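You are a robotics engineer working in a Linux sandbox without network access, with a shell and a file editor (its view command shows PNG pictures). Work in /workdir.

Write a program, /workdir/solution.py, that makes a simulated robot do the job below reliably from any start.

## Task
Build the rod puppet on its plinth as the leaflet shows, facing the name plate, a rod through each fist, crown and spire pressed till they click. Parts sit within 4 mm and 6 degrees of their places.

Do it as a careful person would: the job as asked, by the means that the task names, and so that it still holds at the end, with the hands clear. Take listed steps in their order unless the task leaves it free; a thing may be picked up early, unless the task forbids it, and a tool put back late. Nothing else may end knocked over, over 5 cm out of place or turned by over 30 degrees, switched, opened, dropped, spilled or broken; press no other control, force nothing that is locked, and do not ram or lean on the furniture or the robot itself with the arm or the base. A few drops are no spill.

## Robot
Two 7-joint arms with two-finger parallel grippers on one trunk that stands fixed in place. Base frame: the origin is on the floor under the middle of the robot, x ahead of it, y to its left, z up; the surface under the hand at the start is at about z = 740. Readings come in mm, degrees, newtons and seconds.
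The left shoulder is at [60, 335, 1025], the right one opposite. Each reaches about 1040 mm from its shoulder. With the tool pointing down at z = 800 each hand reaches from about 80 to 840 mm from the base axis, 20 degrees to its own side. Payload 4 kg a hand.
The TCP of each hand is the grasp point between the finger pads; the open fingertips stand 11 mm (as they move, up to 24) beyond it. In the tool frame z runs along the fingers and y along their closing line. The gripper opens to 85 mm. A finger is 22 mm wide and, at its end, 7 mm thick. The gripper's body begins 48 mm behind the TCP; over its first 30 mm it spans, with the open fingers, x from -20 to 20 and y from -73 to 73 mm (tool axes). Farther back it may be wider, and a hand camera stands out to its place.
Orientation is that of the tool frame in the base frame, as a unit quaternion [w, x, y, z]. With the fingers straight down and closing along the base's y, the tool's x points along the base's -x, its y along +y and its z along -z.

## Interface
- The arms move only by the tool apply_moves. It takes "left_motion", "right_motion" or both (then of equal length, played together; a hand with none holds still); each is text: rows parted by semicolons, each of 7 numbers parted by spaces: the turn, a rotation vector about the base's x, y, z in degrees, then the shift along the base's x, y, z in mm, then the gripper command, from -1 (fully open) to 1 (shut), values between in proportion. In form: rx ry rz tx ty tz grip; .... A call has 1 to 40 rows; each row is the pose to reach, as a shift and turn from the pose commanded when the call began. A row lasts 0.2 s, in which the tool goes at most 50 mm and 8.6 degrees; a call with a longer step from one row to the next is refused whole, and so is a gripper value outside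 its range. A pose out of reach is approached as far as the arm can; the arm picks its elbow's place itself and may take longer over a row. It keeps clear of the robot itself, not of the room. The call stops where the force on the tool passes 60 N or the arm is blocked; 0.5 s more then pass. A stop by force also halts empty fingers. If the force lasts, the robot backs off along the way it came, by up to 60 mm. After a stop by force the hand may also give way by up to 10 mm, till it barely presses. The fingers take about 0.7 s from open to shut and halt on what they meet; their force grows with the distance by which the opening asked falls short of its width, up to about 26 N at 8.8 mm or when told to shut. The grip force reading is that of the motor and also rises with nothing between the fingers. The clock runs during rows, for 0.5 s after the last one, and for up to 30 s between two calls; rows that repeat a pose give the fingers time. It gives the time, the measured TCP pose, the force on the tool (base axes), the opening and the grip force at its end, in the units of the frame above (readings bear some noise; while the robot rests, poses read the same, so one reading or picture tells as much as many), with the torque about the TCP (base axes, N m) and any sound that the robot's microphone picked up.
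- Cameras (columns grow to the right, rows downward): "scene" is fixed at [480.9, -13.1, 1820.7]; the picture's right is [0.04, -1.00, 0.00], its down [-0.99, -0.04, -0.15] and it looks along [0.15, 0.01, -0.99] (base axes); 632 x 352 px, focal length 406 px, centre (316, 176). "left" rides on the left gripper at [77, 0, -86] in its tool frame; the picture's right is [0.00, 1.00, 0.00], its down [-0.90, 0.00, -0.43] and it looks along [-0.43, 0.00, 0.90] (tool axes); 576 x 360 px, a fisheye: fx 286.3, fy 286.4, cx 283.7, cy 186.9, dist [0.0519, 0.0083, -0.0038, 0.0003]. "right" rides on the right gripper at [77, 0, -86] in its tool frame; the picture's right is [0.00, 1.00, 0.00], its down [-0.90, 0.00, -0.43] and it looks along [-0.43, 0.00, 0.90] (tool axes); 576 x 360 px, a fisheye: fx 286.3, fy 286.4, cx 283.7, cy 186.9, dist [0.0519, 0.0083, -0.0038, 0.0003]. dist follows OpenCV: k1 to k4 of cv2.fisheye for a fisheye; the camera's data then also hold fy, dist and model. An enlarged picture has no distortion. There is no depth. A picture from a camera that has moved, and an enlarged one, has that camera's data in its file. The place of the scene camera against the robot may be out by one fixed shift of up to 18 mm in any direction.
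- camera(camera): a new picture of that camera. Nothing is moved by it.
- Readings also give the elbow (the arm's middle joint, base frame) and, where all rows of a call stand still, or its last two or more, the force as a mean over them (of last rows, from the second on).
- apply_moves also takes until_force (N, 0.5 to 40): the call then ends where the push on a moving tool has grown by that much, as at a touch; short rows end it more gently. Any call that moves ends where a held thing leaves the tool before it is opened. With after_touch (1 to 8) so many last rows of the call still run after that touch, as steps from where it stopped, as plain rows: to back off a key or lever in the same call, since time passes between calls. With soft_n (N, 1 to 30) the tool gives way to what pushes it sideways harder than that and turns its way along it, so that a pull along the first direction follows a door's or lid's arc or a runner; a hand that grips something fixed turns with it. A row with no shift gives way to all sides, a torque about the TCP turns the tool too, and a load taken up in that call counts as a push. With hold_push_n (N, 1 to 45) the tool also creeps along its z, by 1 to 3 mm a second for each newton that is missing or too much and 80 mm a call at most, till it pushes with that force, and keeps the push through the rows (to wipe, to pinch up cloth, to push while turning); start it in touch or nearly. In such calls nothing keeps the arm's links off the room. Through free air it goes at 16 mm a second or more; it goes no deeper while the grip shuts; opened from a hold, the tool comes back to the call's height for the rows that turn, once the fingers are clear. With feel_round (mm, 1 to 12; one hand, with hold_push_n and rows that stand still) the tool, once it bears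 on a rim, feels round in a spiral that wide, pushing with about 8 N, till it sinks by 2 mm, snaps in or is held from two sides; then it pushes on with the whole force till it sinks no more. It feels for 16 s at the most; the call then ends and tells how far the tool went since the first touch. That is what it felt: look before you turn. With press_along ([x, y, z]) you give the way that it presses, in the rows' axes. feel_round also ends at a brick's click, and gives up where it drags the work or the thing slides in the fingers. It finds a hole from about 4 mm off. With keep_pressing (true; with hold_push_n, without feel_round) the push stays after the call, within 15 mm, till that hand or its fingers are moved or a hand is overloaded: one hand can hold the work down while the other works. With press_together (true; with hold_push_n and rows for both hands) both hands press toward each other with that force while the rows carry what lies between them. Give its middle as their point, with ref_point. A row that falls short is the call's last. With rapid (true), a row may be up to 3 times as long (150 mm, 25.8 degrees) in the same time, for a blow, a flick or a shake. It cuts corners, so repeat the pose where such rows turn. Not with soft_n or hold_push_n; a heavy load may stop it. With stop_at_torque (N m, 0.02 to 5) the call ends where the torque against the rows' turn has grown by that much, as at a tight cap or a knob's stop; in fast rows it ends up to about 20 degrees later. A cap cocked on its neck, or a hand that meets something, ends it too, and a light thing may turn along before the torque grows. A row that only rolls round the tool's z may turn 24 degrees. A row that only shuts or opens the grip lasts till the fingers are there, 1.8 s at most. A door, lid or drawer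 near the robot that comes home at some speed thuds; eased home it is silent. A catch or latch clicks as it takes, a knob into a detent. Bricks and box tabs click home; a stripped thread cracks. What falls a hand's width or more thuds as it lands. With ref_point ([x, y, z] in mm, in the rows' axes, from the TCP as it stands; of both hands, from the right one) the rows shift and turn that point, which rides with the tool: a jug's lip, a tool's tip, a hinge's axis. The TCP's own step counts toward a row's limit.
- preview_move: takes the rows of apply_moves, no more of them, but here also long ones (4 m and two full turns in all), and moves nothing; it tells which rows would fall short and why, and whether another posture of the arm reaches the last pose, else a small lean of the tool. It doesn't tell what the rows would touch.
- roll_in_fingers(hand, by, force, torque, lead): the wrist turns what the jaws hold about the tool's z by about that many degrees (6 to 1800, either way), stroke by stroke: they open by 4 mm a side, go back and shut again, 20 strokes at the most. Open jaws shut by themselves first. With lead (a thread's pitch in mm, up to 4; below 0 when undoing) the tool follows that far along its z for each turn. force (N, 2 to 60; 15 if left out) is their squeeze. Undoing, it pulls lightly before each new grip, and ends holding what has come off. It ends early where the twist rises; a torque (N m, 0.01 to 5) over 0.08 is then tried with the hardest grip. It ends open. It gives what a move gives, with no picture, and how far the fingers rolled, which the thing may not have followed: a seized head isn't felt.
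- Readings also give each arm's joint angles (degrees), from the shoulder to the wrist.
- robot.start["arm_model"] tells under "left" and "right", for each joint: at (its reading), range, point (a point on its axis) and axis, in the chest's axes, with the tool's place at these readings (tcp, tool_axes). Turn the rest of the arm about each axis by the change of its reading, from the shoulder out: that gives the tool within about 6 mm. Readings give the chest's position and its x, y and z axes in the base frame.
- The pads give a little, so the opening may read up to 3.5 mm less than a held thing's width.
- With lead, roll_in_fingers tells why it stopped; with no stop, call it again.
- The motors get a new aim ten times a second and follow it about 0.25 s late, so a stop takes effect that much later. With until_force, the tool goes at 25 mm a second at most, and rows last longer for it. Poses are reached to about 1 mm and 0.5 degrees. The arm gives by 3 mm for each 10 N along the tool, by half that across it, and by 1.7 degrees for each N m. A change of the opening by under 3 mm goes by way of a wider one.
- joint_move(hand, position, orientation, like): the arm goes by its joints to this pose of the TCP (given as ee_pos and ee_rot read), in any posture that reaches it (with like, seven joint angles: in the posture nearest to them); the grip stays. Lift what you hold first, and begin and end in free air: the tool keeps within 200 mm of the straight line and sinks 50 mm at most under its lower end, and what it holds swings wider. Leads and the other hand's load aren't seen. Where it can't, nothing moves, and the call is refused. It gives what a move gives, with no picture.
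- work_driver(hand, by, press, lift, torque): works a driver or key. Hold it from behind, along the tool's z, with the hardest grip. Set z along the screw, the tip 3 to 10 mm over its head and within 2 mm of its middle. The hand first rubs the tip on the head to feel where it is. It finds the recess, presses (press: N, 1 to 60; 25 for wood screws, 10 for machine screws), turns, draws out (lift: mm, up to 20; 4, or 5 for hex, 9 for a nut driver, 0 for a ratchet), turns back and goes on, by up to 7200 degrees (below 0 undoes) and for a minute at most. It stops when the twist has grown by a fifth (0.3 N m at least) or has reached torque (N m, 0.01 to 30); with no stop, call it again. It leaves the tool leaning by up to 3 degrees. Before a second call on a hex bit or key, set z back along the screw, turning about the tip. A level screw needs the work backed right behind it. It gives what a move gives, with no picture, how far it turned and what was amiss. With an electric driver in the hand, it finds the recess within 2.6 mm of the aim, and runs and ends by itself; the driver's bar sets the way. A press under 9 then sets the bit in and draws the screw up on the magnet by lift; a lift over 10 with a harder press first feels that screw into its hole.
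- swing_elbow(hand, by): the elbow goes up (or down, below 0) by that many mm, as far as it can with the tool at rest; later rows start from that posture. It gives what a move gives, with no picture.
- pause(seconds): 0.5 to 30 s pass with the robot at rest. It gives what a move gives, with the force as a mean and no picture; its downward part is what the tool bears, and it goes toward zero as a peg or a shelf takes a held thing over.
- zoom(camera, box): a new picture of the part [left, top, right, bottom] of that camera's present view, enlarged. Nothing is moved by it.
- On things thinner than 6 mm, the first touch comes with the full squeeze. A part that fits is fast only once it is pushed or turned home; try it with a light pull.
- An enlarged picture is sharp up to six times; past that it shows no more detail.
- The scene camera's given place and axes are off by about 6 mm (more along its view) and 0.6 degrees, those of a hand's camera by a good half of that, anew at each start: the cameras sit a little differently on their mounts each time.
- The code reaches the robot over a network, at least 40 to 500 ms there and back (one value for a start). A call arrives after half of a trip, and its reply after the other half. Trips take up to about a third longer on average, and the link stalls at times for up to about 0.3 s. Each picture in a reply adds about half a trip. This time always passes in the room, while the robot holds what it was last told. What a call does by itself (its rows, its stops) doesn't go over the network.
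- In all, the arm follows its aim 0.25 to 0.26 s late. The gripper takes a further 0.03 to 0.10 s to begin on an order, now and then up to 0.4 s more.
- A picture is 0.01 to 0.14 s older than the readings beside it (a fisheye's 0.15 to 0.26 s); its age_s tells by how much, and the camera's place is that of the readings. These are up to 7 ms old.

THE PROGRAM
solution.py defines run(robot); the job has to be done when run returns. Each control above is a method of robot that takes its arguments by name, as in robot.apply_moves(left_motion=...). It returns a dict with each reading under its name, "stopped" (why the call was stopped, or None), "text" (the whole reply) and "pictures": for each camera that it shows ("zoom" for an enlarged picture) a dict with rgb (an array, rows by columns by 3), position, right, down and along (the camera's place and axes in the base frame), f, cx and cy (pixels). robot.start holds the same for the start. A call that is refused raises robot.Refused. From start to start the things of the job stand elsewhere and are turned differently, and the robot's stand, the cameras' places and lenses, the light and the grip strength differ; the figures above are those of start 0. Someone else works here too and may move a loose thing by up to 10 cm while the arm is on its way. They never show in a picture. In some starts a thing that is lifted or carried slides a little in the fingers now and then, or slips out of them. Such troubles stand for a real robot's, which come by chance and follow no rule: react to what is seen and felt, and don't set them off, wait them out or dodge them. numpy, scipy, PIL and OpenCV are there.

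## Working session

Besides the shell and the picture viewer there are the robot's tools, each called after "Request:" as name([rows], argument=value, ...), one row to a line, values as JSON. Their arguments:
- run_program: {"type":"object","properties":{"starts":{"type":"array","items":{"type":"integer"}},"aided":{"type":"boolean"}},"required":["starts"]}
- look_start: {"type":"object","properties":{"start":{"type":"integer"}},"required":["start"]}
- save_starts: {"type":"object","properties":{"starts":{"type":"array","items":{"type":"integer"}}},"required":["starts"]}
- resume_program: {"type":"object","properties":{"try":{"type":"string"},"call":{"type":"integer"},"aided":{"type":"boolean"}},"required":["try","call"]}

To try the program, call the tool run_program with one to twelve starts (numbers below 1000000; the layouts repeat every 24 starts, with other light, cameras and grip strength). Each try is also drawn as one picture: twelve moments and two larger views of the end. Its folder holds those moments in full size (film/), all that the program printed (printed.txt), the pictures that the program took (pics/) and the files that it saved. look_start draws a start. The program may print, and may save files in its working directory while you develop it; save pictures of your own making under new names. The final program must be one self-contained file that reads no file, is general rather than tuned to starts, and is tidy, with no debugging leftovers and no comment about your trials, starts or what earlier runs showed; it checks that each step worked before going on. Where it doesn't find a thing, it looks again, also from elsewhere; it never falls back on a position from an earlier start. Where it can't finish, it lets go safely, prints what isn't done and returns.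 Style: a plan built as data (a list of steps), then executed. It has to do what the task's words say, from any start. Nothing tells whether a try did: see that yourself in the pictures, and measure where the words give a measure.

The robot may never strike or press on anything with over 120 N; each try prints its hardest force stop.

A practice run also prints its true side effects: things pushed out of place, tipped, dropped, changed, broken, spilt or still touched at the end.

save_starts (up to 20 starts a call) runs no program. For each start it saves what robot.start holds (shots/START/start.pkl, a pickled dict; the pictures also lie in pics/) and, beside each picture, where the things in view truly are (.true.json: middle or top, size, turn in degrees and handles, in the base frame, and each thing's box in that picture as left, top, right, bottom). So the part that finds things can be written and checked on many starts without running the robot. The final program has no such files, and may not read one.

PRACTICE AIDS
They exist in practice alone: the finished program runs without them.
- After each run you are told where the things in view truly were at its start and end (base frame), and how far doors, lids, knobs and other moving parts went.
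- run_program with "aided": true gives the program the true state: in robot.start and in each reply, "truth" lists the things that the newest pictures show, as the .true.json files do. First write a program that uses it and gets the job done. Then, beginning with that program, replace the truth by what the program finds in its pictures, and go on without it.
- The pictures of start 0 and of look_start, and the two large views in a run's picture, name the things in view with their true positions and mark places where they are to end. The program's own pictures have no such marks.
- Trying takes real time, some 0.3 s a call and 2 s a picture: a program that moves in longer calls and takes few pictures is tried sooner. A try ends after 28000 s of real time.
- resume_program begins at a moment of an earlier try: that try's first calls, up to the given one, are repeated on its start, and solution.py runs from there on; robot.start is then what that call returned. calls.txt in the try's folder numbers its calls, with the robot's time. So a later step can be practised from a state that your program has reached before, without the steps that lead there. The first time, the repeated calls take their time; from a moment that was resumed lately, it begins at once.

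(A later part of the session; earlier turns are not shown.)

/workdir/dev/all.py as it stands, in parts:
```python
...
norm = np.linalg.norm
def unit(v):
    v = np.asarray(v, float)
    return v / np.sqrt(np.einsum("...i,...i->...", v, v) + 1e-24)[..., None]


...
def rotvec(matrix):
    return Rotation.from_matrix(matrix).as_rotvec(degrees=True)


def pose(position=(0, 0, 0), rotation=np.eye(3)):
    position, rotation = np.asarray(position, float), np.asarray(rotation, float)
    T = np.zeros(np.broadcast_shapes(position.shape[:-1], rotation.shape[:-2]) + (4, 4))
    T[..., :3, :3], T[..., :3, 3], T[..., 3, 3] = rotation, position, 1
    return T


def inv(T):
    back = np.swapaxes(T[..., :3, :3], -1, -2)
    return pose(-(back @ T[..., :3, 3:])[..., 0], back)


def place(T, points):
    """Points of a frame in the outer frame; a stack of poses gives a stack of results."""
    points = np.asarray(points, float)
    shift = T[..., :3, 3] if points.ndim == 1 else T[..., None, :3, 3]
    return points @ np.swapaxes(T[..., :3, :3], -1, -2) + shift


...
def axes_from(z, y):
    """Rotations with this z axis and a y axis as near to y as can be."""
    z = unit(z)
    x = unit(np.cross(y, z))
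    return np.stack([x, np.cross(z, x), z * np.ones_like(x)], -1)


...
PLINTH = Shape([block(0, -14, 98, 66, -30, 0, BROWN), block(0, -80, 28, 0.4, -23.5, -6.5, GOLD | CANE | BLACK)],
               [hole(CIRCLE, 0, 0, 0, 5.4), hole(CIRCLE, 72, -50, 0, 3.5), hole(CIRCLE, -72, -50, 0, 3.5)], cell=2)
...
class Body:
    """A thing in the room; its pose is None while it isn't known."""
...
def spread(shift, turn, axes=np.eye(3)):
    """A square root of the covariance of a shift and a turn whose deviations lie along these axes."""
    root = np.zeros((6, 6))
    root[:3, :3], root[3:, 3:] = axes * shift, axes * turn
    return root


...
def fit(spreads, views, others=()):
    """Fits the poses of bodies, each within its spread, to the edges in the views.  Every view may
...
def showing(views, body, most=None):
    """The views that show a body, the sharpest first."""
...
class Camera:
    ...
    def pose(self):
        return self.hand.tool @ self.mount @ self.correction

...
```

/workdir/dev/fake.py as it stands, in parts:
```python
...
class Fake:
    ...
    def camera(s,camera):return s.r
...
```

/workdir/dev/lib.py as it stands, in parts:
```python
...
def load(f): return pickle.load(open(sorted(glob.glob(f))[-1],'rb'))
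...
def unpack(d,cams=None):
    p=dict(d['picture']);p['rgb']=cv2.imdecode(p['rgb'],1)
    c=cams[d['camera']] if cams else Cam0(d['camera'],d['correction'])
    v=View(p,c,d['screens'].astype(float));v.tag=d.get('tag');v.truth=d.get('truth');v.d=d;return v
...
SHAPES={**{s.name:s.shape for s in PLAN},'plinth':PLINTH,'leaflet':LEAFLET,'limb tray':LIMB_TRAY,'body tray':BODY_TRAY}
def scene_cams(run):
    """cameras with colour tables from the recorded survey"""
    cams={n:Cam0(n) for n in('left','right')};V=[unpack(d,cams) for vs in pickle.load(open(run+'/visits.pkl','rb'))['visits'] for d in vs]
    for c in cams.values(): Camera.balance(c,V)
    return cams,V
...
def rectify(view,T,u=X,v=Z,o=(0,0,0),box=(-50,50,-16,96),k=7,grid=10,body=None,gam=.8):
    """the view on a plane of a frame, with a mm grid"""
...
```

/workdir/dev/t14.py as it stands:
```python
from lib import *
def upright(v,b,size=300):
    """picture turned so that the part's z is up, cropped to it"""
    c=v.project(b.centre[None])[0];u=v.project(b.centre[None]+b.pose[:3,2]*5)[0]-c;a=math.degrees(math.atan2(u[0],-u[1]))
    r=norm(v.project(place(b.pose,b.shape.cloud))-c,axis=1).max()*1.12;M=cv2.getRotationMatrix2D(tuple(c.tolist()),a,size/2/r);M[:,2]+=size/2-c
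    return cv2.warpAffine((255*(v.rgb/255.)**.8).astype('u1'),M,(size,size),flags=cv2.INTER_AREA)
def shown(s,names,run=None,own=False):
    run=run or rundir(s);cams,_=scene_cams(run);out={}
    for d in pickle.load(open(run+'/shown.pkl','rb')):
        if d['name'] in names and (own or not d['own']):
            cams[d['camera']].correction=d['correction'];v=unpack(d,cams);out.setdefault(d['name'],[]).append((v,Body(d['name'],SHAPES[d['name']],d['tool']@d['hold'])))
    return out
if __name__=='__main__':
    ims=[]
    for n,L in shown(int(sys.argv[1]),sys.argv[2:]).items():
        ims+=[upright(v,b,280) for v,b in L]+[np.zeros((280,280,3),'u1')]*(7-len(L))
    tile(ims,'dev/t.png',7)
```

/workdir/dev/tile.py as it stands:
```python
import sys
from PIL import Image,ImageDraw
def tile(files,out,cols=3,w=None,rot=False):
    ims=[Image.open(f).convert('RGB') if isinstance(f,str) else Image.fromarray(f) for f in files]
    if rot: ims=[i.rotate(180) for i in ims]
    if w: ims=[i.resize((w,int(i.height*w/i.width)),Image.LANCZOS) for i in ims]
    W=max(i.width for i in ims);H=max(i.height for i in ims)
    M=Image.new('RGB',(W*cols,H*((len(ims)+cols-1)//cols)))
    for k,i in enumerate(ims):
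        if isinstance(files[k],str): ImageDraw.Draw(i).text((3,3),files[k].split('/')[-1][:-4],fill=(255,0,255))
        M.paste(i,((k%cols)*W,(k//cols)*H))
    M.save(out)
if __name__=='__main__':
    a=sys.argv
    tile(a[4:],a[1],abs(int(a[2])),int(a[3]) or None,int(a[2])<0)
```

```bash
cd /workdir; grep -v -e ' zoom' -e ' pause' -e ' camera' -e joint_move runs/015_start9/log.txt | cut -c1-200; echo; grep -v -e ' zoom' -e ' pause' -e ' camera' -e joint_move runs/015_start5/log.txt | cut -c1-200
```

```text
   # bid body tray standing 0.55 [ 726. -370.  741.]
   # bid head hint 0.57 [751. 174. 762.]
   # bid wing hint 0.59 [854. 263. 762.]
   # bid crown standing 0.57 [ 483. -125.  741.]
   # found []
   # head
   # look 1: head m=0.49 L=403 d=[-0.4 -2.8 -1.9] r=[-1.2 -0.  -3.1];
93 231s apply_moves 6r  -1.194 -0.002 -3.054 5.791 0.487 -25.940 -0.093 -> [738.4, 169.2, 847.2] [0.3, 0.2, 0.7] 46.6 
94 234s apply_moves 12r  0.000 0.000 0.000 10.298 1.588 -38.619 -0.093 6 -> [749.2, 170.2, 809.0] [-0.7, 0.0, 0.2] 46.6 
95 235s apply_moves 2r  0.000 0.000 0.000 0.000 0.000 0.000 1.000 -> [749.2, 170.9, 809.9] [0.0, 2.2, 2.1] 39.2 
96 238s apply_moves 12r  0.000 0.000 0.000 0.000 0.000 65.000 1.000 -> [750.3, 170.4, 873.6] [-0.8, 0.6, 0.2] 39.2 
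134 324s apply_moves 17r  0.000 0.000 0.000 0.000 0.000 -62.000 1.000 6 -> [747.9, 169.7, 826.9] [-0.2, 1.2, 1.4] 36.8 {'stopped': "stopped in row 15 (left hand): the force on the tool changed by as m
135 325s apply_moves 5r  0.000 0.000 0.000 0.000 0.000 -4.000 1.000 3 -> [748.3, 169.7, 826.9] [-0.9, -0.2, 0.8] 36.8 {'stopped': "stopped in row 3 (left hand): the force on the tool changed by as muc
136 326s apply_moves 2r  0.000 0.000 0.000 0.000 0.000 0.000 -0.101 -> [748.2, 169.7, 826.8] [-0.6, -0.2, -0.3] 46.4 
137 328s apply_moves 6r  0.000 0.000 0.000 -16.735 -2.581 62.756 -0.101 -> [730.8, 167.5, 889.7] [-0.4, 0.3, -0.8] 46.4 
   # crown
138 331s apply_moves 2r  0.000 0.000 0.000 0.000 0.000 0.000 -1.000 -> [730.8, 167.5, 889.8] [0.4, 0.7, 0.3] 85.2 
   # look 2: crown m=0.63 L=551 d=[-1.7 -2.5  0.7] r=[ 0.8 -1.9  0.5];
144 340s apply_moves 6r  0.786 -1.902 0.516 -3.517 -3.425 -24.293 -0.152 -> [479.4, -128.8, 815.5] [-0.2, -0.5, 0.5] 49.2 
145 344s apply_moves 12r  0.000 0.000 0.000 1.234 0.269 -39.980 -0.152 6 -> [481.3, -127.8, 775.1] [-0.2, 0.5, -0.7] 49.2 
146 345s apply_moves 2r  0.000 0.000 0.000 0.000 0.000 0.000 1.000 -> [481.1, -128.0, 775.6] [0.4, -1.6, 2.1] 38.7 
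147 348s apply_moves 12r  0.000 0.000 0.000 0.000 0.000 65.000 1.000 -> [481.9, -127.8, 841.3] [0.5, -0.6, -0.3] 38.7 
   # TROUBLE the left hand finds no clear way

   # bid plinth standing 0.58 [689. -57. 766.]
   # bid head hint 0.58 [781. 164. 761.]
   # bid wing hint 0.57 [819. 296. 760.]
   # bid right upper arm hint 0 None
   # bid right upper arm hint 0 None
   # bid right upper arm standing 0.05 [ 895. -154.  805.]
   # bid right upper arm standing 0.05 [ 895. -154.  805.]
   # found []
   # wing
   # look 1: wing m=0.78 L=390 d=[-0.1  4.3 -1.6] r=[ 1.5 -0.   0.7];
92 250s apply_moves 5r  1.547 -0.023 0.712 6.698 -17.087 -13.048 0.576 -> [802.6, 342.4, 831.5] [0.2, -0.8, 0.1] 18.0 
93 253s apply_moves 11r  0.000 0.000 0.000 12.173 -31.825 -20.952 0.576 6 -> [814.5, 310.0, 810.4] [0.7, 0.1, 0.3] 18.0 
94 255s apply_moves 2r  0.000 0.000 0.000 0.000 0.000 0.000 1.000 -> [814.5, 310.0, 810.5] [0.0, 0.1, 0.7] 7.9 
95 258s apply_moves 12r  0.000 0.000 0.000 0.000 0.000 65.000 1.000 -> [815.2, 311.6, 875.0] [1.0, -0.3, 0.1] 7.9 
132 348s apply_moves 17r  0.000 0.000 0.000 0.000 0.000 -62.000 1.000 6 -> [814.8, 309.5, 826.0] [-1.0, 0.0, 0.5] 7.9 {'stopped': "stopped in row 16 (left hand): the force on the tool changed by as mu
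133 349s apply_moves 5r  0.000 0.000 0.000 0.000 0.000 -4.000 1.000 3 -> [814.7, 309.5, 826.0] [-0.2, 0.2, 0.0] 7.9 {'stopped': "stopped in row 4 (left hand): the force on the tool changed by as much 
134 351s apply_moves 2r  0.000 0.000 0.000 0.000 0.000 0.000 0.579 -> [814.7, 309.5, 825.9] [-0.6, 0.2, 0.3] 17.6 
135 353s apply_moves 6r  0.000 0.000 0.000 -19.781 51.715 34.047 0.579 -> [794.4, 362.7, 860.7] [-0.2, 0.0, 0.6] 17.6 
   # left upper arm
136 356s apply_moves 2r  0.000 0.000 0.000 0.000 0.000 0.000 -1.000 -> [794.5, 362.4, 860.6] [0.1, -0.3, -0.4] 85.0 
   # look 2: left upper arm m=0.83 L=486 d=[-0.6  0.8  0.7] r=[ 2.  -1.   0.7];
143 371s apply_moves 5r  2.007 -0.994 0.695 4.454 9.438 -21.448 0.398 -> [606.2, -393.0, 868.6] [0.0, 0.0, -0.4] 25.9 
144 374s apply_moves 11r  0.000 0.000 0.000 10.140 19.437 -33.457 0.398 6 -> [616.8, -373.0, 836.3] [0.4, 0.4, 0.8] 25.9 
145 375s apply_moves 2r  0.000 0.000 0.000 0.000 0.000 0.000 1.000 -> [617.0, -373.3, 836.7] [0.8, -0.3, 0.0] 15.5 
146 378s apply_moves 12r  0.000 0.000 0.000 0.000 0.000 65.000 1.000 -> [616.9, -373.3, 901.1] [-0.9, 0.4, -0.4] 15.5 
183 474s apply_moves 17r  0.000 0.000 0.000 0.000 0.000 -62.000 1.000 6 -> [616.2, -373.7, 851.0] [-0.8, 0.2, 0.7] 15.0 {'stopped': "stopped in row 16 (right hand): the force on the tool changed by as
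184 476s apply_moves 5r  0.000 0.000 0.000 0.000 0.000 -4.000 1.000 3 -> [616.4, -373.6, 851.0] [0.0, -0.5, 0.2] 15.0 {'stopped': "stopped in row 3 (right hand): the force on the tool changed by as mu
185 477s apply_moves 2r  0.000 0.000 0.000 0.000 0.000 0.000 0.412 -> [616.4, -373.6, 851.0] [-0.5, -0.1, 0.2] 24.9 
186 479s apply_moves 6r  0.000 0.000 0.000 -16.477 -31.585 54.368 0.412 -> [601.2, -406.0, 903.7] [-1.0, -0.3, 0.3] 24.3 
   # left forearm
187 482s apply_moves 2r  0.000 0.000 0.000 0.000 0.000 0.000 -1.000 -> [601.3, -406.2, 903.7] [-1.1, 0.3, 0.1] 85.2 
   # look 3: left forearm m=0.91 L=417 d=[0.4 0.7 0.2] r=[-1.9 -2.1 -0.7];
195 502s apply_moves 5r  -1.922 -2.077 -0.683 3.910 -0.340 -23.448 0.388 -> [695.6, -254.9, 843.9] [0.4, -0.8, -0.4] 26.5 
196 505s apply_moves 11r  0.000 0.000 0.000 10.819 -6.311 -37.988 0.388 6 -> [707.8, -260.8, 804.8] [0.3, -0.7, -0.4] 26.5 
197 506s apply_moves 2r  0.000 0.000 0.000 0.000 0.000 0.000 1.000 -> [707.8, -260.8, 805.2] [0.9, -0.3, -0.8] 16.2 
198 510s apply_moves 12r  0.000 0.000 0.000 0.000 0.000 65.000 1.000 -> [708.1, -261.0, 870.7] [0.0, -0.5, 0.2] 16.2 
239 603s apply_moves 17r  0.000 0.000 0.000 0.000 0.000 -62.000 1.000 6 -> [707.7, -260.5, 816.7] [-0.7, -0.7, 0.8] 15.6 {'stopped': "stopped in row 16 (right hand): the force on the tool changed by a
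240 604s apply_moves 5r  0.000 0.000 0.000 0.000 0.000 -4.000 1.000 3 -> [707.8, -260.5, 816.7] [0.1, -0.3, -0.3] 15.6 {'stopped': "stopped in row 3 (right hand): the force on the tool changed by as m
241 606s apply_moves 2r  0.000 0.000 0.000 0.000 0.000 0.000 0.398 -> [707.8, -260.5, 816.7] [0.2, -0.2, -0.3] 25.6 
242 608s apply_moves 6r  0.000 0.000 0.000 -17.581 10.255 61.731 0.398 -> [689.6, -250.8, 880.0] [-0.6, 0.0, 0.5] 25.6 
```

View /workdir/runs/015_start5/film.png

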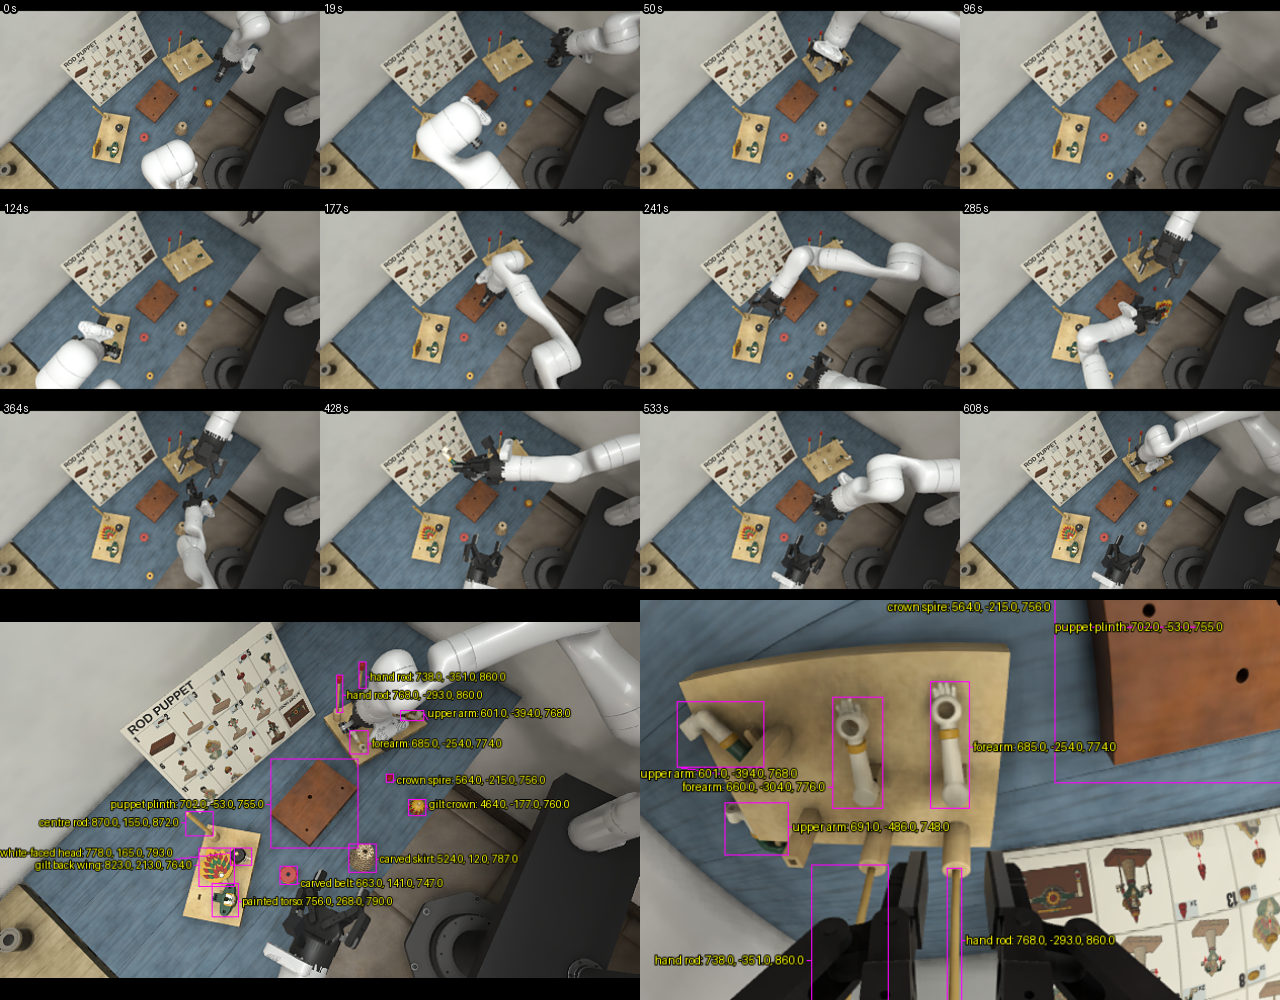

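```bash
cd /workdir; python3 dev/t14.py 9 head crown; cp dev/t.png dev/t2.png; python3 dev/t14.py 5 wing "left upper arm" "left forearm"
```

```text
(no output)
```

View /workdir/dev/t2.png

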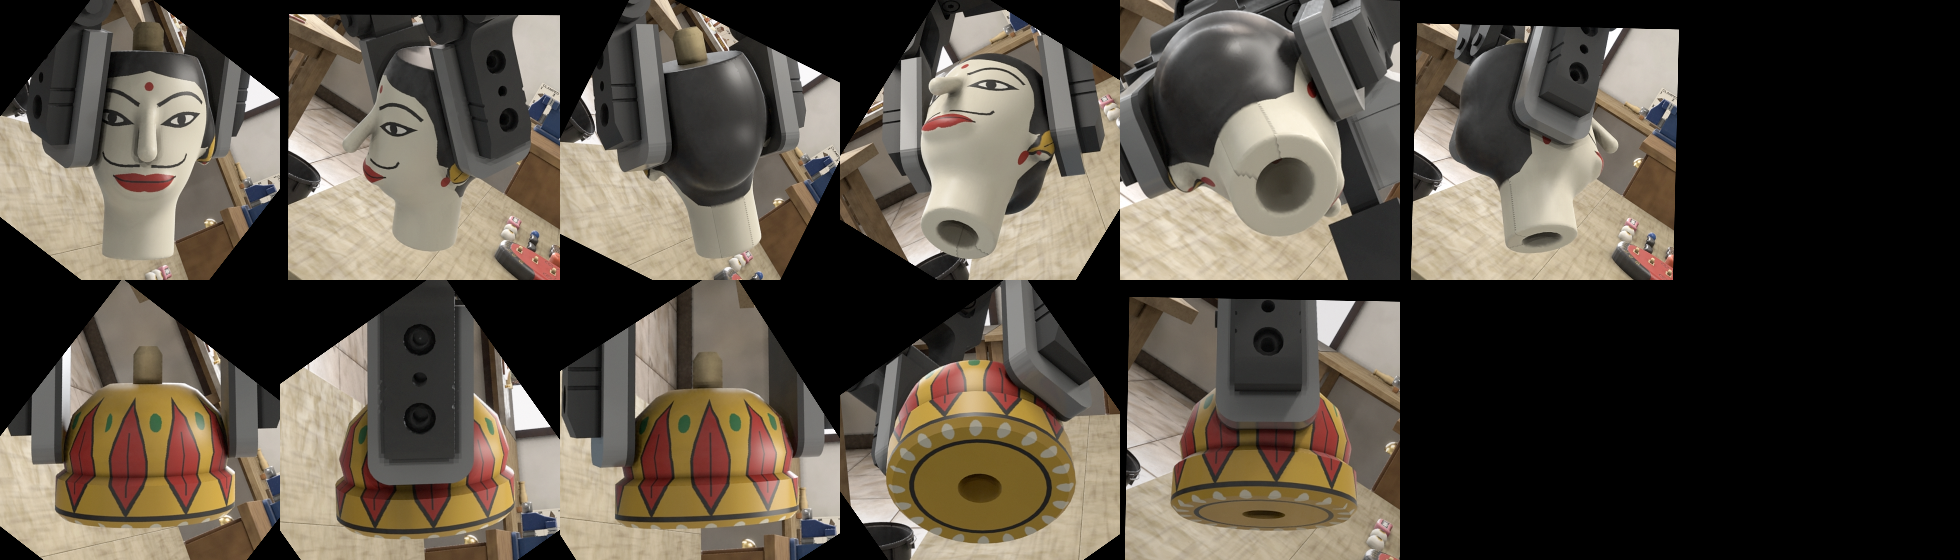

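View /workdir/dev/t.png

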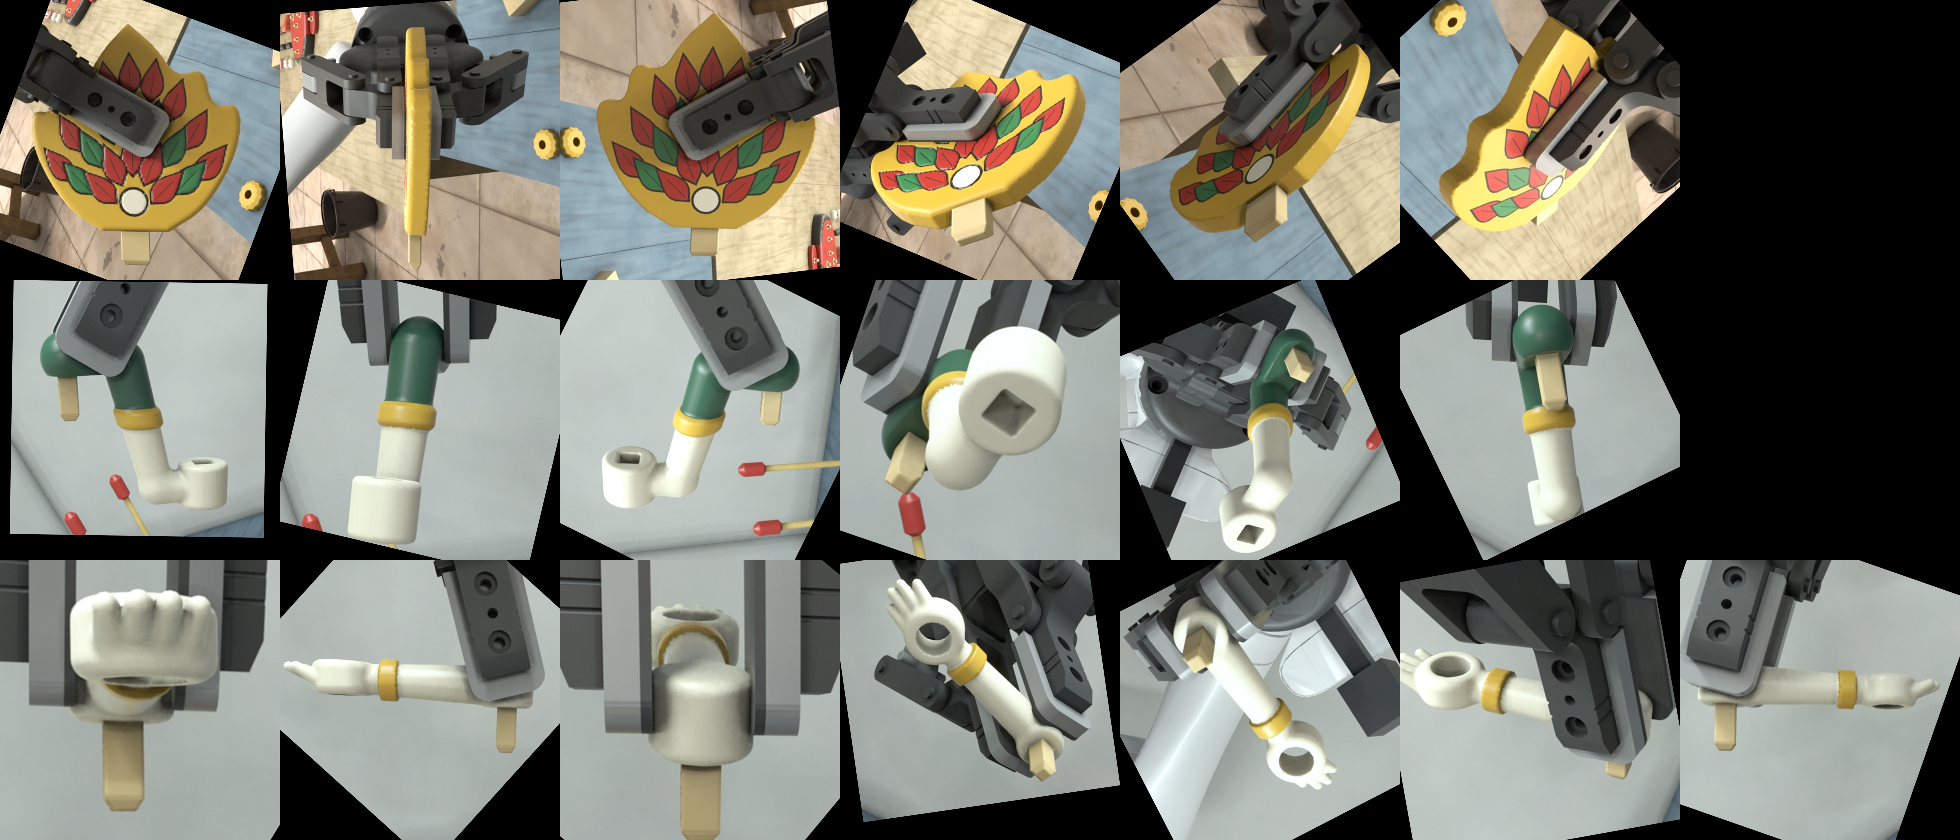

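```bash
cd /workdir; cat > dev/g.py <<'E'
from refine import *
from t14 import upright
RUN={'head':'015_start9','crown':'015_start9','wing':'015_start5','left upper arm':'015_start5','left forearm':'015_start5','belt':'014_start9','collar':'014_start9',
     'centre rod':'014_start19','skirt':'014_start19','torso':'014_start19','left hand rod':'014_start19'}
def groups(name,run=None,shape=None,sp=(2.5,3),verbose=True):
    run='/workdir/runs/'+(run or RUN[name]);cams,_=scene_cams(run);G=[]
    for d in pickle.load(open(run+'/shown.pkl','rb')):
        if d['name']!=name: continue
        cams[d['camera']].correction=d['correction'];v=unpack(d,cams)
        if not d['own']: G.append((Body(name,shape or SHAPES[name],d['tool']@d['hold']),[v],[]))
        elif G: G[-1][1].append(v)
    hold=None
    for b,V,_ in G:
        d=V[0].d;b.pose=d['tool']@(d['hold'] if hold is None else hold)
        for k in (1,.4): f=fit({b:spread([sp[0]*k]*3,[sp[1]*k]*3)},V)[b]
        hold=inv(d['tool'])@b.pose
        if verbose: print(name,f'm={f.match:.2f} L={f.length:.0f} tool-frame shift',place(hold,b.shape.centre)-place(d['hold'],b.shape.centre),'turn',rotvec(hold[:3,:3]@d['hold'][:3,:3].T),'eye',heading_of(place(inv(b.pose),V[0].eye)-b.shape.centre))
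    return G
def heading_of(v): return np.degrees([np.arctan2(v[1],v[0]),np.arcsin(v[2]/norm(v))]).round()
def facing(v,b,box,k,**kw):
    """rectified on the upright plane through the part's axis that faces the camera"""
    e=place(inv(b.pose),v.eye);u=unit(np.cross(Z,e));return rectify(v,b.pose,u=u,box=box,k=k,body=b,**kw)
E
cat > dev/t.py <<'E'
from g import *
G=groups('head');ims=[facing(V[0],b,(-32,32,-6,72),7,grid=5) for b,V,_ in G[:3]]
b,V,_=G[5];ims.append(facing(V[0],b,(-32,32,-6,72),7,grid=5))
tile(ims,'dev/t.png',4)
G=groups('crown');ims=[facing(V[0],b,(-26,26,-6,44),9,grid=5) for b,V,_ in G[:3:2]]+[rectify(G[3][1][0],G[3][0].pose,u=X,v=Y,box=(-26,26,-25,25),k=9,grid=5)]
tile(ims,'dev/t2.png',3)
E
python3 dev/t.py
```

```text
head m=0.66 L=412 tool-frame shift [-0.32 -1.3  -1.74] turn [-4.4   2.02 -0.69] eye [-92.  -2.]
head m=0.53 L=360 tool-frame shift [ 1.43 -1.05 -3.03] turn [-13.1   0.3   1.5] eye [-5. 21.]
head m=0.47 L=383 tool-frame shift [-1.4   0.05 -1.26] turn [-15.79  -0.47   4.08] eye [94. 13.]
head m=0.56 L=429 tool-frame shift [ 0.97  0.55 -1.27] turn [-13.72   3.01   3.06] eye [-33. -45.]
head m=0.32 L=450 tool-frame shift [ 0.13 -1.08 -1.66] turn [-14.32   4.77   2.37] eye [117. -59.]
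head m=0.53 L=438 tool-frame shift [-0.51 -0.25 -2.64] turn [-13.41   2.52   2.64] eye [174. -27.]
crown m=0.63 L=437 tool-frame shift [-0.8  -1.72 -0.68] turn [2.62 0.11 0.28] eye [-89.   2.]
crown m=0.77 L=411 tool-frame shift [ 0.1  -1.79  0.95] turn [-0.01 -0.17  0.07] eye [ 2. 10.]
crown m=0.74 L=447 tool-frame shift [-0.42 -2.2   3.09] turn [-0.22  1.8  -0.16] eye [76. -0.]
crown m=0.70 L=468 tool-frame shift [ 0.53 -2.32 -0.59] turn [-1.55 -0.99 -0.63] eye [-47. -47.]
crown m=0.75 L=468 tool-frame shift [ 1.32 -3.21  0.19] turn [-1.35 -2.09 -0.91] eye [178. -15.]
```

View /workdir/dev/t.png

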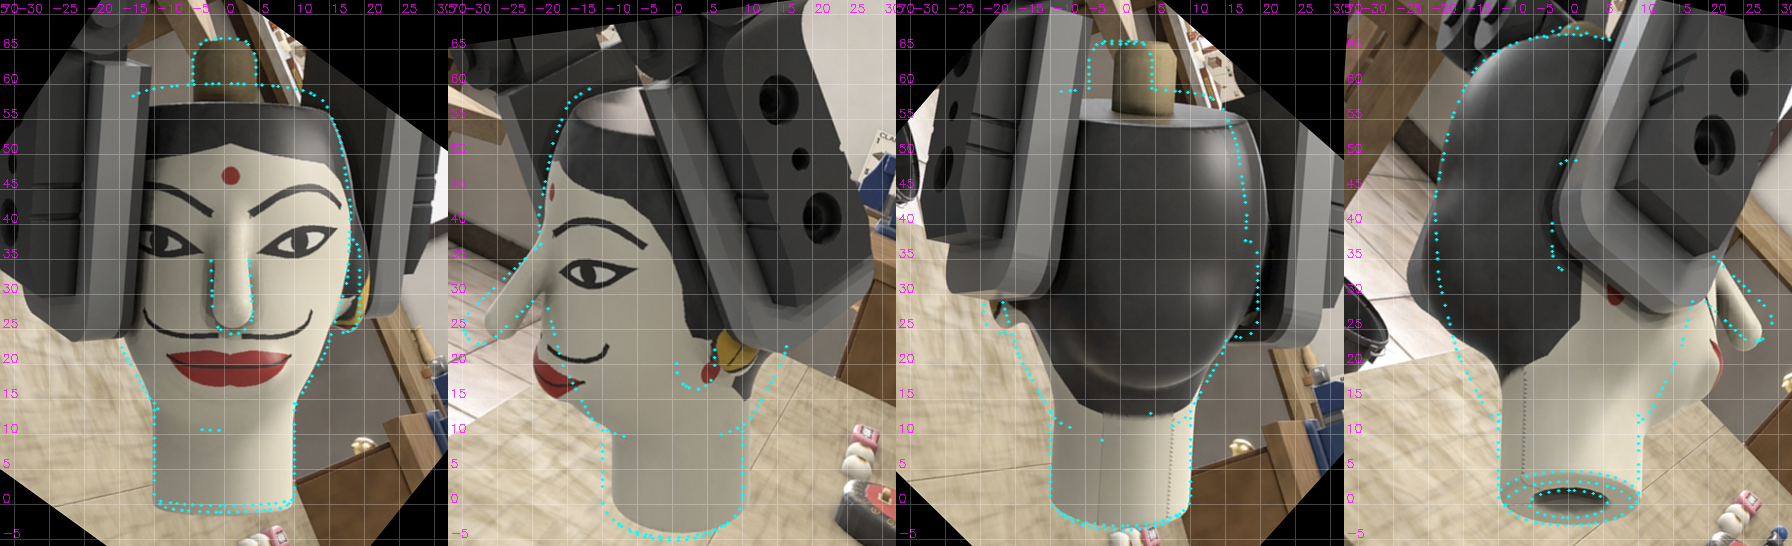

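View /workdir/dev/t2.png

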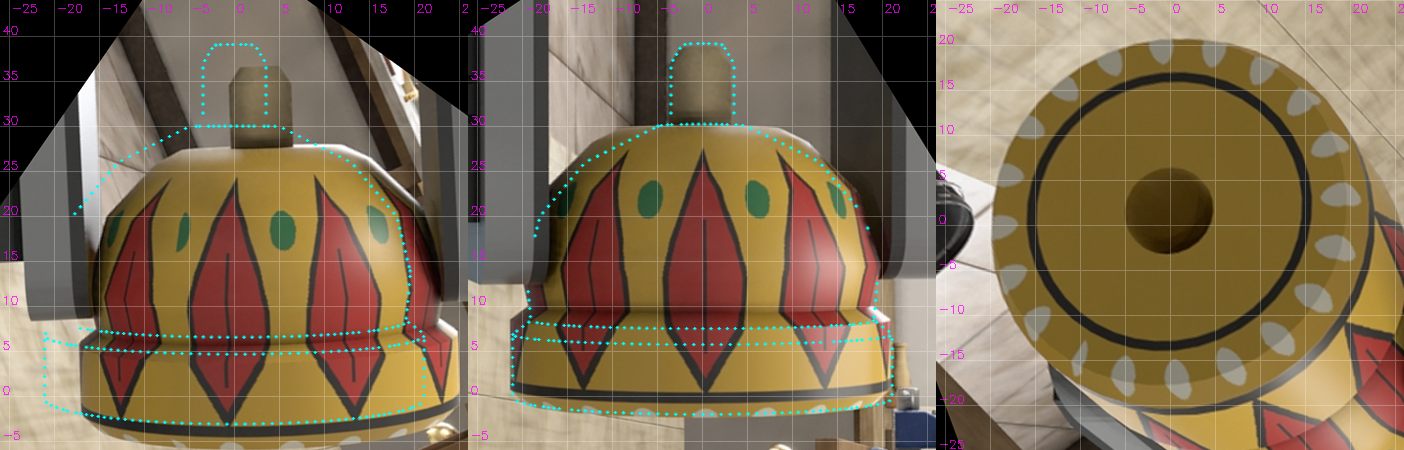

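```bash
cd /workdir; cat > dev/t13.py <<'E'
from lib import *
for run in sys.argv[1:]:
    run='runs/'+run;cams,V=scene_cams(run);d=pickle.load(open(run+'/scene.pkl','rb'))
    for n,c in cams.items(): c.correction=d['cams'][n];print(n,c.correction[:3,3],rotvec(c.correction[:3,:3]))
    for v in V: v.pose=v.given@v.camera.correction
    B={n:Body(n,SHAPES[n],T) for n,T in d['poses'].items() if T is not None};p=B['plinth'];print(p.centre,rotvec(p.pose[:3,:3]))
    for v in showing(V,p):
        a=Body('',PLINTH,p.pose);f=fit({a:spread([2]*3,[.5]*3)},[v],[b for b in B.values() if b is not p])[a]
        S=axes_from(p.centre-v.eye,v.pose[:3,1])
        print(f'{v.camera.name:6} f={v.lens["f"]:4.0f} r={norm(p.centre-v.eye):3.0f} m={f.match:.2f} L={f.length:4.0f} cam-frame miss',(a.centre-p.centre)@S,rotvec(a.pose[:3,:3]@p.pose[:3,:3].T)@S,'dir',S[:,2].round(1))
E
python3 dev/t13.py 015_start9 015_start5
```

```text
left [-0.89 -1.44 -0.37] [-0.58  0.01  0.25]
right [ 3.67 -0.43  3.49] [ 0.7  -0.15 -0.67]
[710.63 -62.82 756.26] [-0.06 -0.08 80.  ]
right  f= 697 r=270 m=0.89 L= 811 cam-frame miss [-0.09 -0.09  0.84] [ 0.08 -0.01 -0.02] dir [ 0.3  0.5 -0.8]
left   f= 592 r=228 m=0.87 L= 585 cam-frame miss [-0.66 -1.62  0.11] [-0.17  0.28  0.  ] dir [ 0.2  0.  -1. ]
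right  f= 625 r=261 m=0.83 L= 752 cam-frame miss [0.22 0.28 0.67] [ 0.22 -0.03 -0.01] dir [ 0.1  0.1 -1. ]
left   f= 499 r=224 m=0.83 L= 772 cam-frame miss [0.2  0.07 0.25] [-0.16  0.19 -0.01] dir [-0.   0.1 -1. ]
left   f= 530 r=241 m=0.92 L= 871 cam-frame miss [-0.86  0.87 -0.02] [-0.25  0.37 -0.  ] dir [ 0.6 -0.3 -0.8]
right  f= 525 r=263 m=0.89 L= 716 cam-frame miss [-0.14 -0.1   0.43] [ 0.13 -0.07  0.02] dir [ 0.2  0.  -1. ]
right  f= 593 r=448 m=0.87 L= 984 cam-frame miss [ 0.4  -0.41  1.19] [-0.15  1.17 -0.01] dir [ 0.2  0.  -1. ]
left   f= 593 r=453 m=0.81 L= 978 cam-frame miss [ 0.75 -0.23  0.2 ] [ 0.05 -1.03  0.02] dir [ 0.2  0.  -1. ]
right  f= 529 r=499 m=0.88 L= 991 cam-frame miss [ 0.13 -0.42  1.54] [ 0.03  0.07 -0.01] dir [ 0.4  0.5 -0.8]
left   f= 514 r=496 m=0.89 L=1008 cam-frame miss [0.44 0.51 1.97] [ 0.04 -0.18  0.06] dir [ 0.4 -0.5 -0.8]
right  f= 463 r=473 m=0.93 L= 870 cam-frame miss [-0.06  0.7   1.77] [ 0.01 -0.03  0.02] dir [ 0.7 -0.  -0.7]
left   f= 499 r=519 m=0.92 L= 870 cam-frame miss [-0.6  -0.25  0.26] [-0.32  0.33  0.03] dir [ 0.7  0.1 -0.7]
left   f= 402 r=587 m=0.92 L= 871 cam-frame miss [-0.13  0.44  3.08] [-0.27 -0.12  0.16] dir [ 0.5 -0.6 -0.6]
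right  f= 520 r=620 m=0.87 L= 568 cam-frame miss [-0.11  0.21  1.19] [ 0.1   0.04 -0.13] dir [ 0.3  0.7 -0.6]
right  f= 286 r=448 m=0.89 L= 978 cam-frame miss [ 0.16 -0.69  1.3 ] [-0.19  0.94 -0.02] dir [ 0.2  0.  -1. ]
left   f= 286 r=453 m=0.89 L= 984 cam-frame miss [ 0.35 -0.45  0.46] [ 0.09 -0.94 -0.01] dir [ 0.2  0.  -1. ]
right  f= 286 r=473 m=0.91 L= 870 cam-frame miss [-0.43  0.36  1.69] [ 0.03 -0.02  0.03] dir [ 0.7 -0.  -0.7]
left   f= 286 r=496 m=0.85 L=1007 cam-frame miss [0.04 0.11 2.05] [ 0.11 -0.11 -0.  ] dir [ 0.4 -0.5 -0.8]
right  f= 286 r=499 m=0.84 L= 991 cam-frame miss [-0.23 -0.66  0.8 ] [-0.16  0.24 -0.15] dir [ 0.4  0.5 -0.8]
left   f= 286 r=519 m=0.90 L= 869 cam-frame miss [-0.94 -0.51  0.1 ] [-0.16  0.2   0.02] dir [ 0.7  0.1 -0.7]
right  f= 286 r=527 m=0.90 L= 948 cam-frame miss [0.04 0.22 1.16] [0.1  0.04 0.04] dir [ 0.6  0.5 -0.7]
left   f= 286 r=587 m=0.88 L= 870 cam-frame miss [-0.36  0.11  2.74] [-0.07  0.02  0.1 ] dir [ 0.5 -0.6 -0.6]
right  f= 409 r=527 m=0.90 L= 479 cam-frame miss [0.25 0.67 1.54] [0.1  0.18 0.08] dir [ 0.6  0.5 -0.7]
left   f= 566 r=514 m=0.95 L= 355 cam-frame miss [ 0.33 -0.92  0.95] [ 0.53  0.29 -0.15] dir [-0.  -0.5 -0.9]
left   f= 693 r=599 m=0.94 L= 360 cam-frame miss [-0.01 -0.44  2.07] [ 0.79 -0.05 -0.53] dir [ 0.3 -0.7 -0.7]
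left [-0.29  3.24 -2.65] [-0.26 -0.19 -0.02]
right [ 0.56 -3.61 -7.84] [ 0.11 -0.16 -0.07]
[702.13 -54.19 755.79] [-0.02  0.03 80.62]
right  f= 734 r=282 m=0.84 L= 976 cam-frame miss [-0.13 -0.12  0.82] [ 0.03 -0.2   0.01] dir [ 0.4  0.5 -0.8]
right  f= 654 r=271 m=0.83 L= 769 cam-frame miss [ 0.14 -0.11  0.2 ] [ 0.1  -0.08  0.02] dir [-0.   0.1 -1. ]
left   f= 600 r=231 m=0.86 L= 558 cam-frame miss [-0.75 -0.08  0.16] [0.07 0.21 0.01] dir [ 0.2  0.  -1. ]
left   f= 662 r=283 m=0.92 L= 849 cam-frame miss [0.1  0.09 0.57] [ 0.17  0.25 -0.01] dir [ 0.6 -0.3 -0.8]
right  f= 635 r=274 m=0.89 L= 720 cam-frame miss [-0.06  1.21 -0.18] [ 0.11 -0.06  0.01] dir [ 0.2  0.  -1. ]
left   f= 508 r=228 m=0.82 L= 775 cam-frame miss [ 0.51 -0.16 -0.08] [ 0.    0.24 -0.01] dir [ 0.   0.1 -1. ]
left   f= 592 r=454 m=0.81 L= 987 cam-frame miss [ 0.23 -0.46  1.09] [ 0.02 -0.59 -0.03] dir [ 0.2  0.  -1. ]
right  f= 593 r=457 m=0.86 L= 984 cam-frame miss [-0.21  0.01  0.78] [ 0.02  0.55 -0.03] dir [ 0.2  0.  -1. ]
left   f= 516 r=492 m=0.89 L=1009 cam-frame miss [0.04 0.57 1.78] [ 0.04 -0.1   0.04] dir [ 0.4 -0.5 -0.8]
right  f= 530 r=511 m=0.89 L= 989 cam-frame miss [-0.24 -0.28  2.01] [ 0.1  -0.11 -0.01] dir [ 0.4  0.5 -0.8]
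right  f= 460 r=478 m=0.93 L= 870 cam-frame miss [0.34 0.17 1.18] [ 0.01 -0.04  0.01] dir [ 0.7 -0.  -0.7]
left   f= 496 r=516 m=0.93 L= 876 cam-frame miss [-0.14  0.32  2.25] [-0.11  0.21  0.01] dir [ 0.7  0.1 -0.7]
left   f= 402 r=580 m=0.91 L= 941 cam-frame miss [0.03 0.54 3.56] [-0.06  0.06 -0.01] dir [ 0.5 -0.6 -0.6]
left   f= 286 r=455 m=0.89 L= 987 cam-frame miss [-0.06 -0.71  1.15] [ 0.11 -0.78 -0.04] dir [ 0.2  0.  -1. ]
right  f= 286 r=457 m=0.89 L= 984 cam-frame miss [-0.65 -0.34  0.44] [-0.16  0.82 -0.05] dir [ 0.2  0.  -1. ]
right  f= 574 r=525 m=0.96 L= 491 cam-frame miss [0.36 0.4  2.3 ] [ 0.2  -0.02  0.07] dir [ 0.5  0.4 -0.7]
right  f= 286 r=478 m=0.90 L= 870 cam-frame miss [ 0.07 -0.18  1.34] [ 0.09 -0.1  -0.04] dir [ 0.7 -0.  -0.7]
left   f= 286 r=492 m=0.88 L=1010 cam-frame miss [-0.23  0.2   2.11] [ 0.19 -0.11  0.02] dir [ 0.4 -0.5 -0.8]
right  f= 286 r=511 m=0.90 L= 989 cam-frame miss [-0.67 -0.68  2.19] [ 0.02 -0.03 -0.04] dir [ 0.4  0.5 -0.8]
left   f= 286 r=516 m=0.90 L= 876 cam-frame miss [-0.49 -0.14  1.98] [0.11 0.16 0.04] dir [ 0.7  0.1 -0.7]
right  f= 286 r=537 m=0.90 L= 946 cam-frame miss [0.13 0.14 2.57] [ 0.09 -0.09  0.01] dir [ 0.6  0.5 -0.7]
left   f= 286 r=579 m=0.88 L= 940 cam-frame miss [ 0.1  -0.01  3.8 ] [ 0.05  0.14 -0.06] dir [ 0.5 -0.6 -0.6]
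left   f= 641 r=454 m=0.81 L= 282 cam-frame miss [ 0.37 -0.22  1.34] [ 0.22 -0.37  0.13] dir [ 0.2  0.  -1. ]
left   f= 572 r=518 m=0.93 L= 338 cam-frame miss [ 1.51 -1.02  0.69] [ 0.43  0.26 -0.07] dir [-0.  -0.5 -0.9]
right  f= 591 r=653 m=0.92 L= 433 cam-frame miss [-0.    0.15  2.34] [-0.27 -0.23 -0.03] dir [ 0.3  0.8 -0.6]
right  f= 410 r=539 m=0.90 L= 557 cam-frame miss [0.49 0.66 2.86] [-0.07  0.05  0.08] dir [ 0.6  0.5 -0.7]
```

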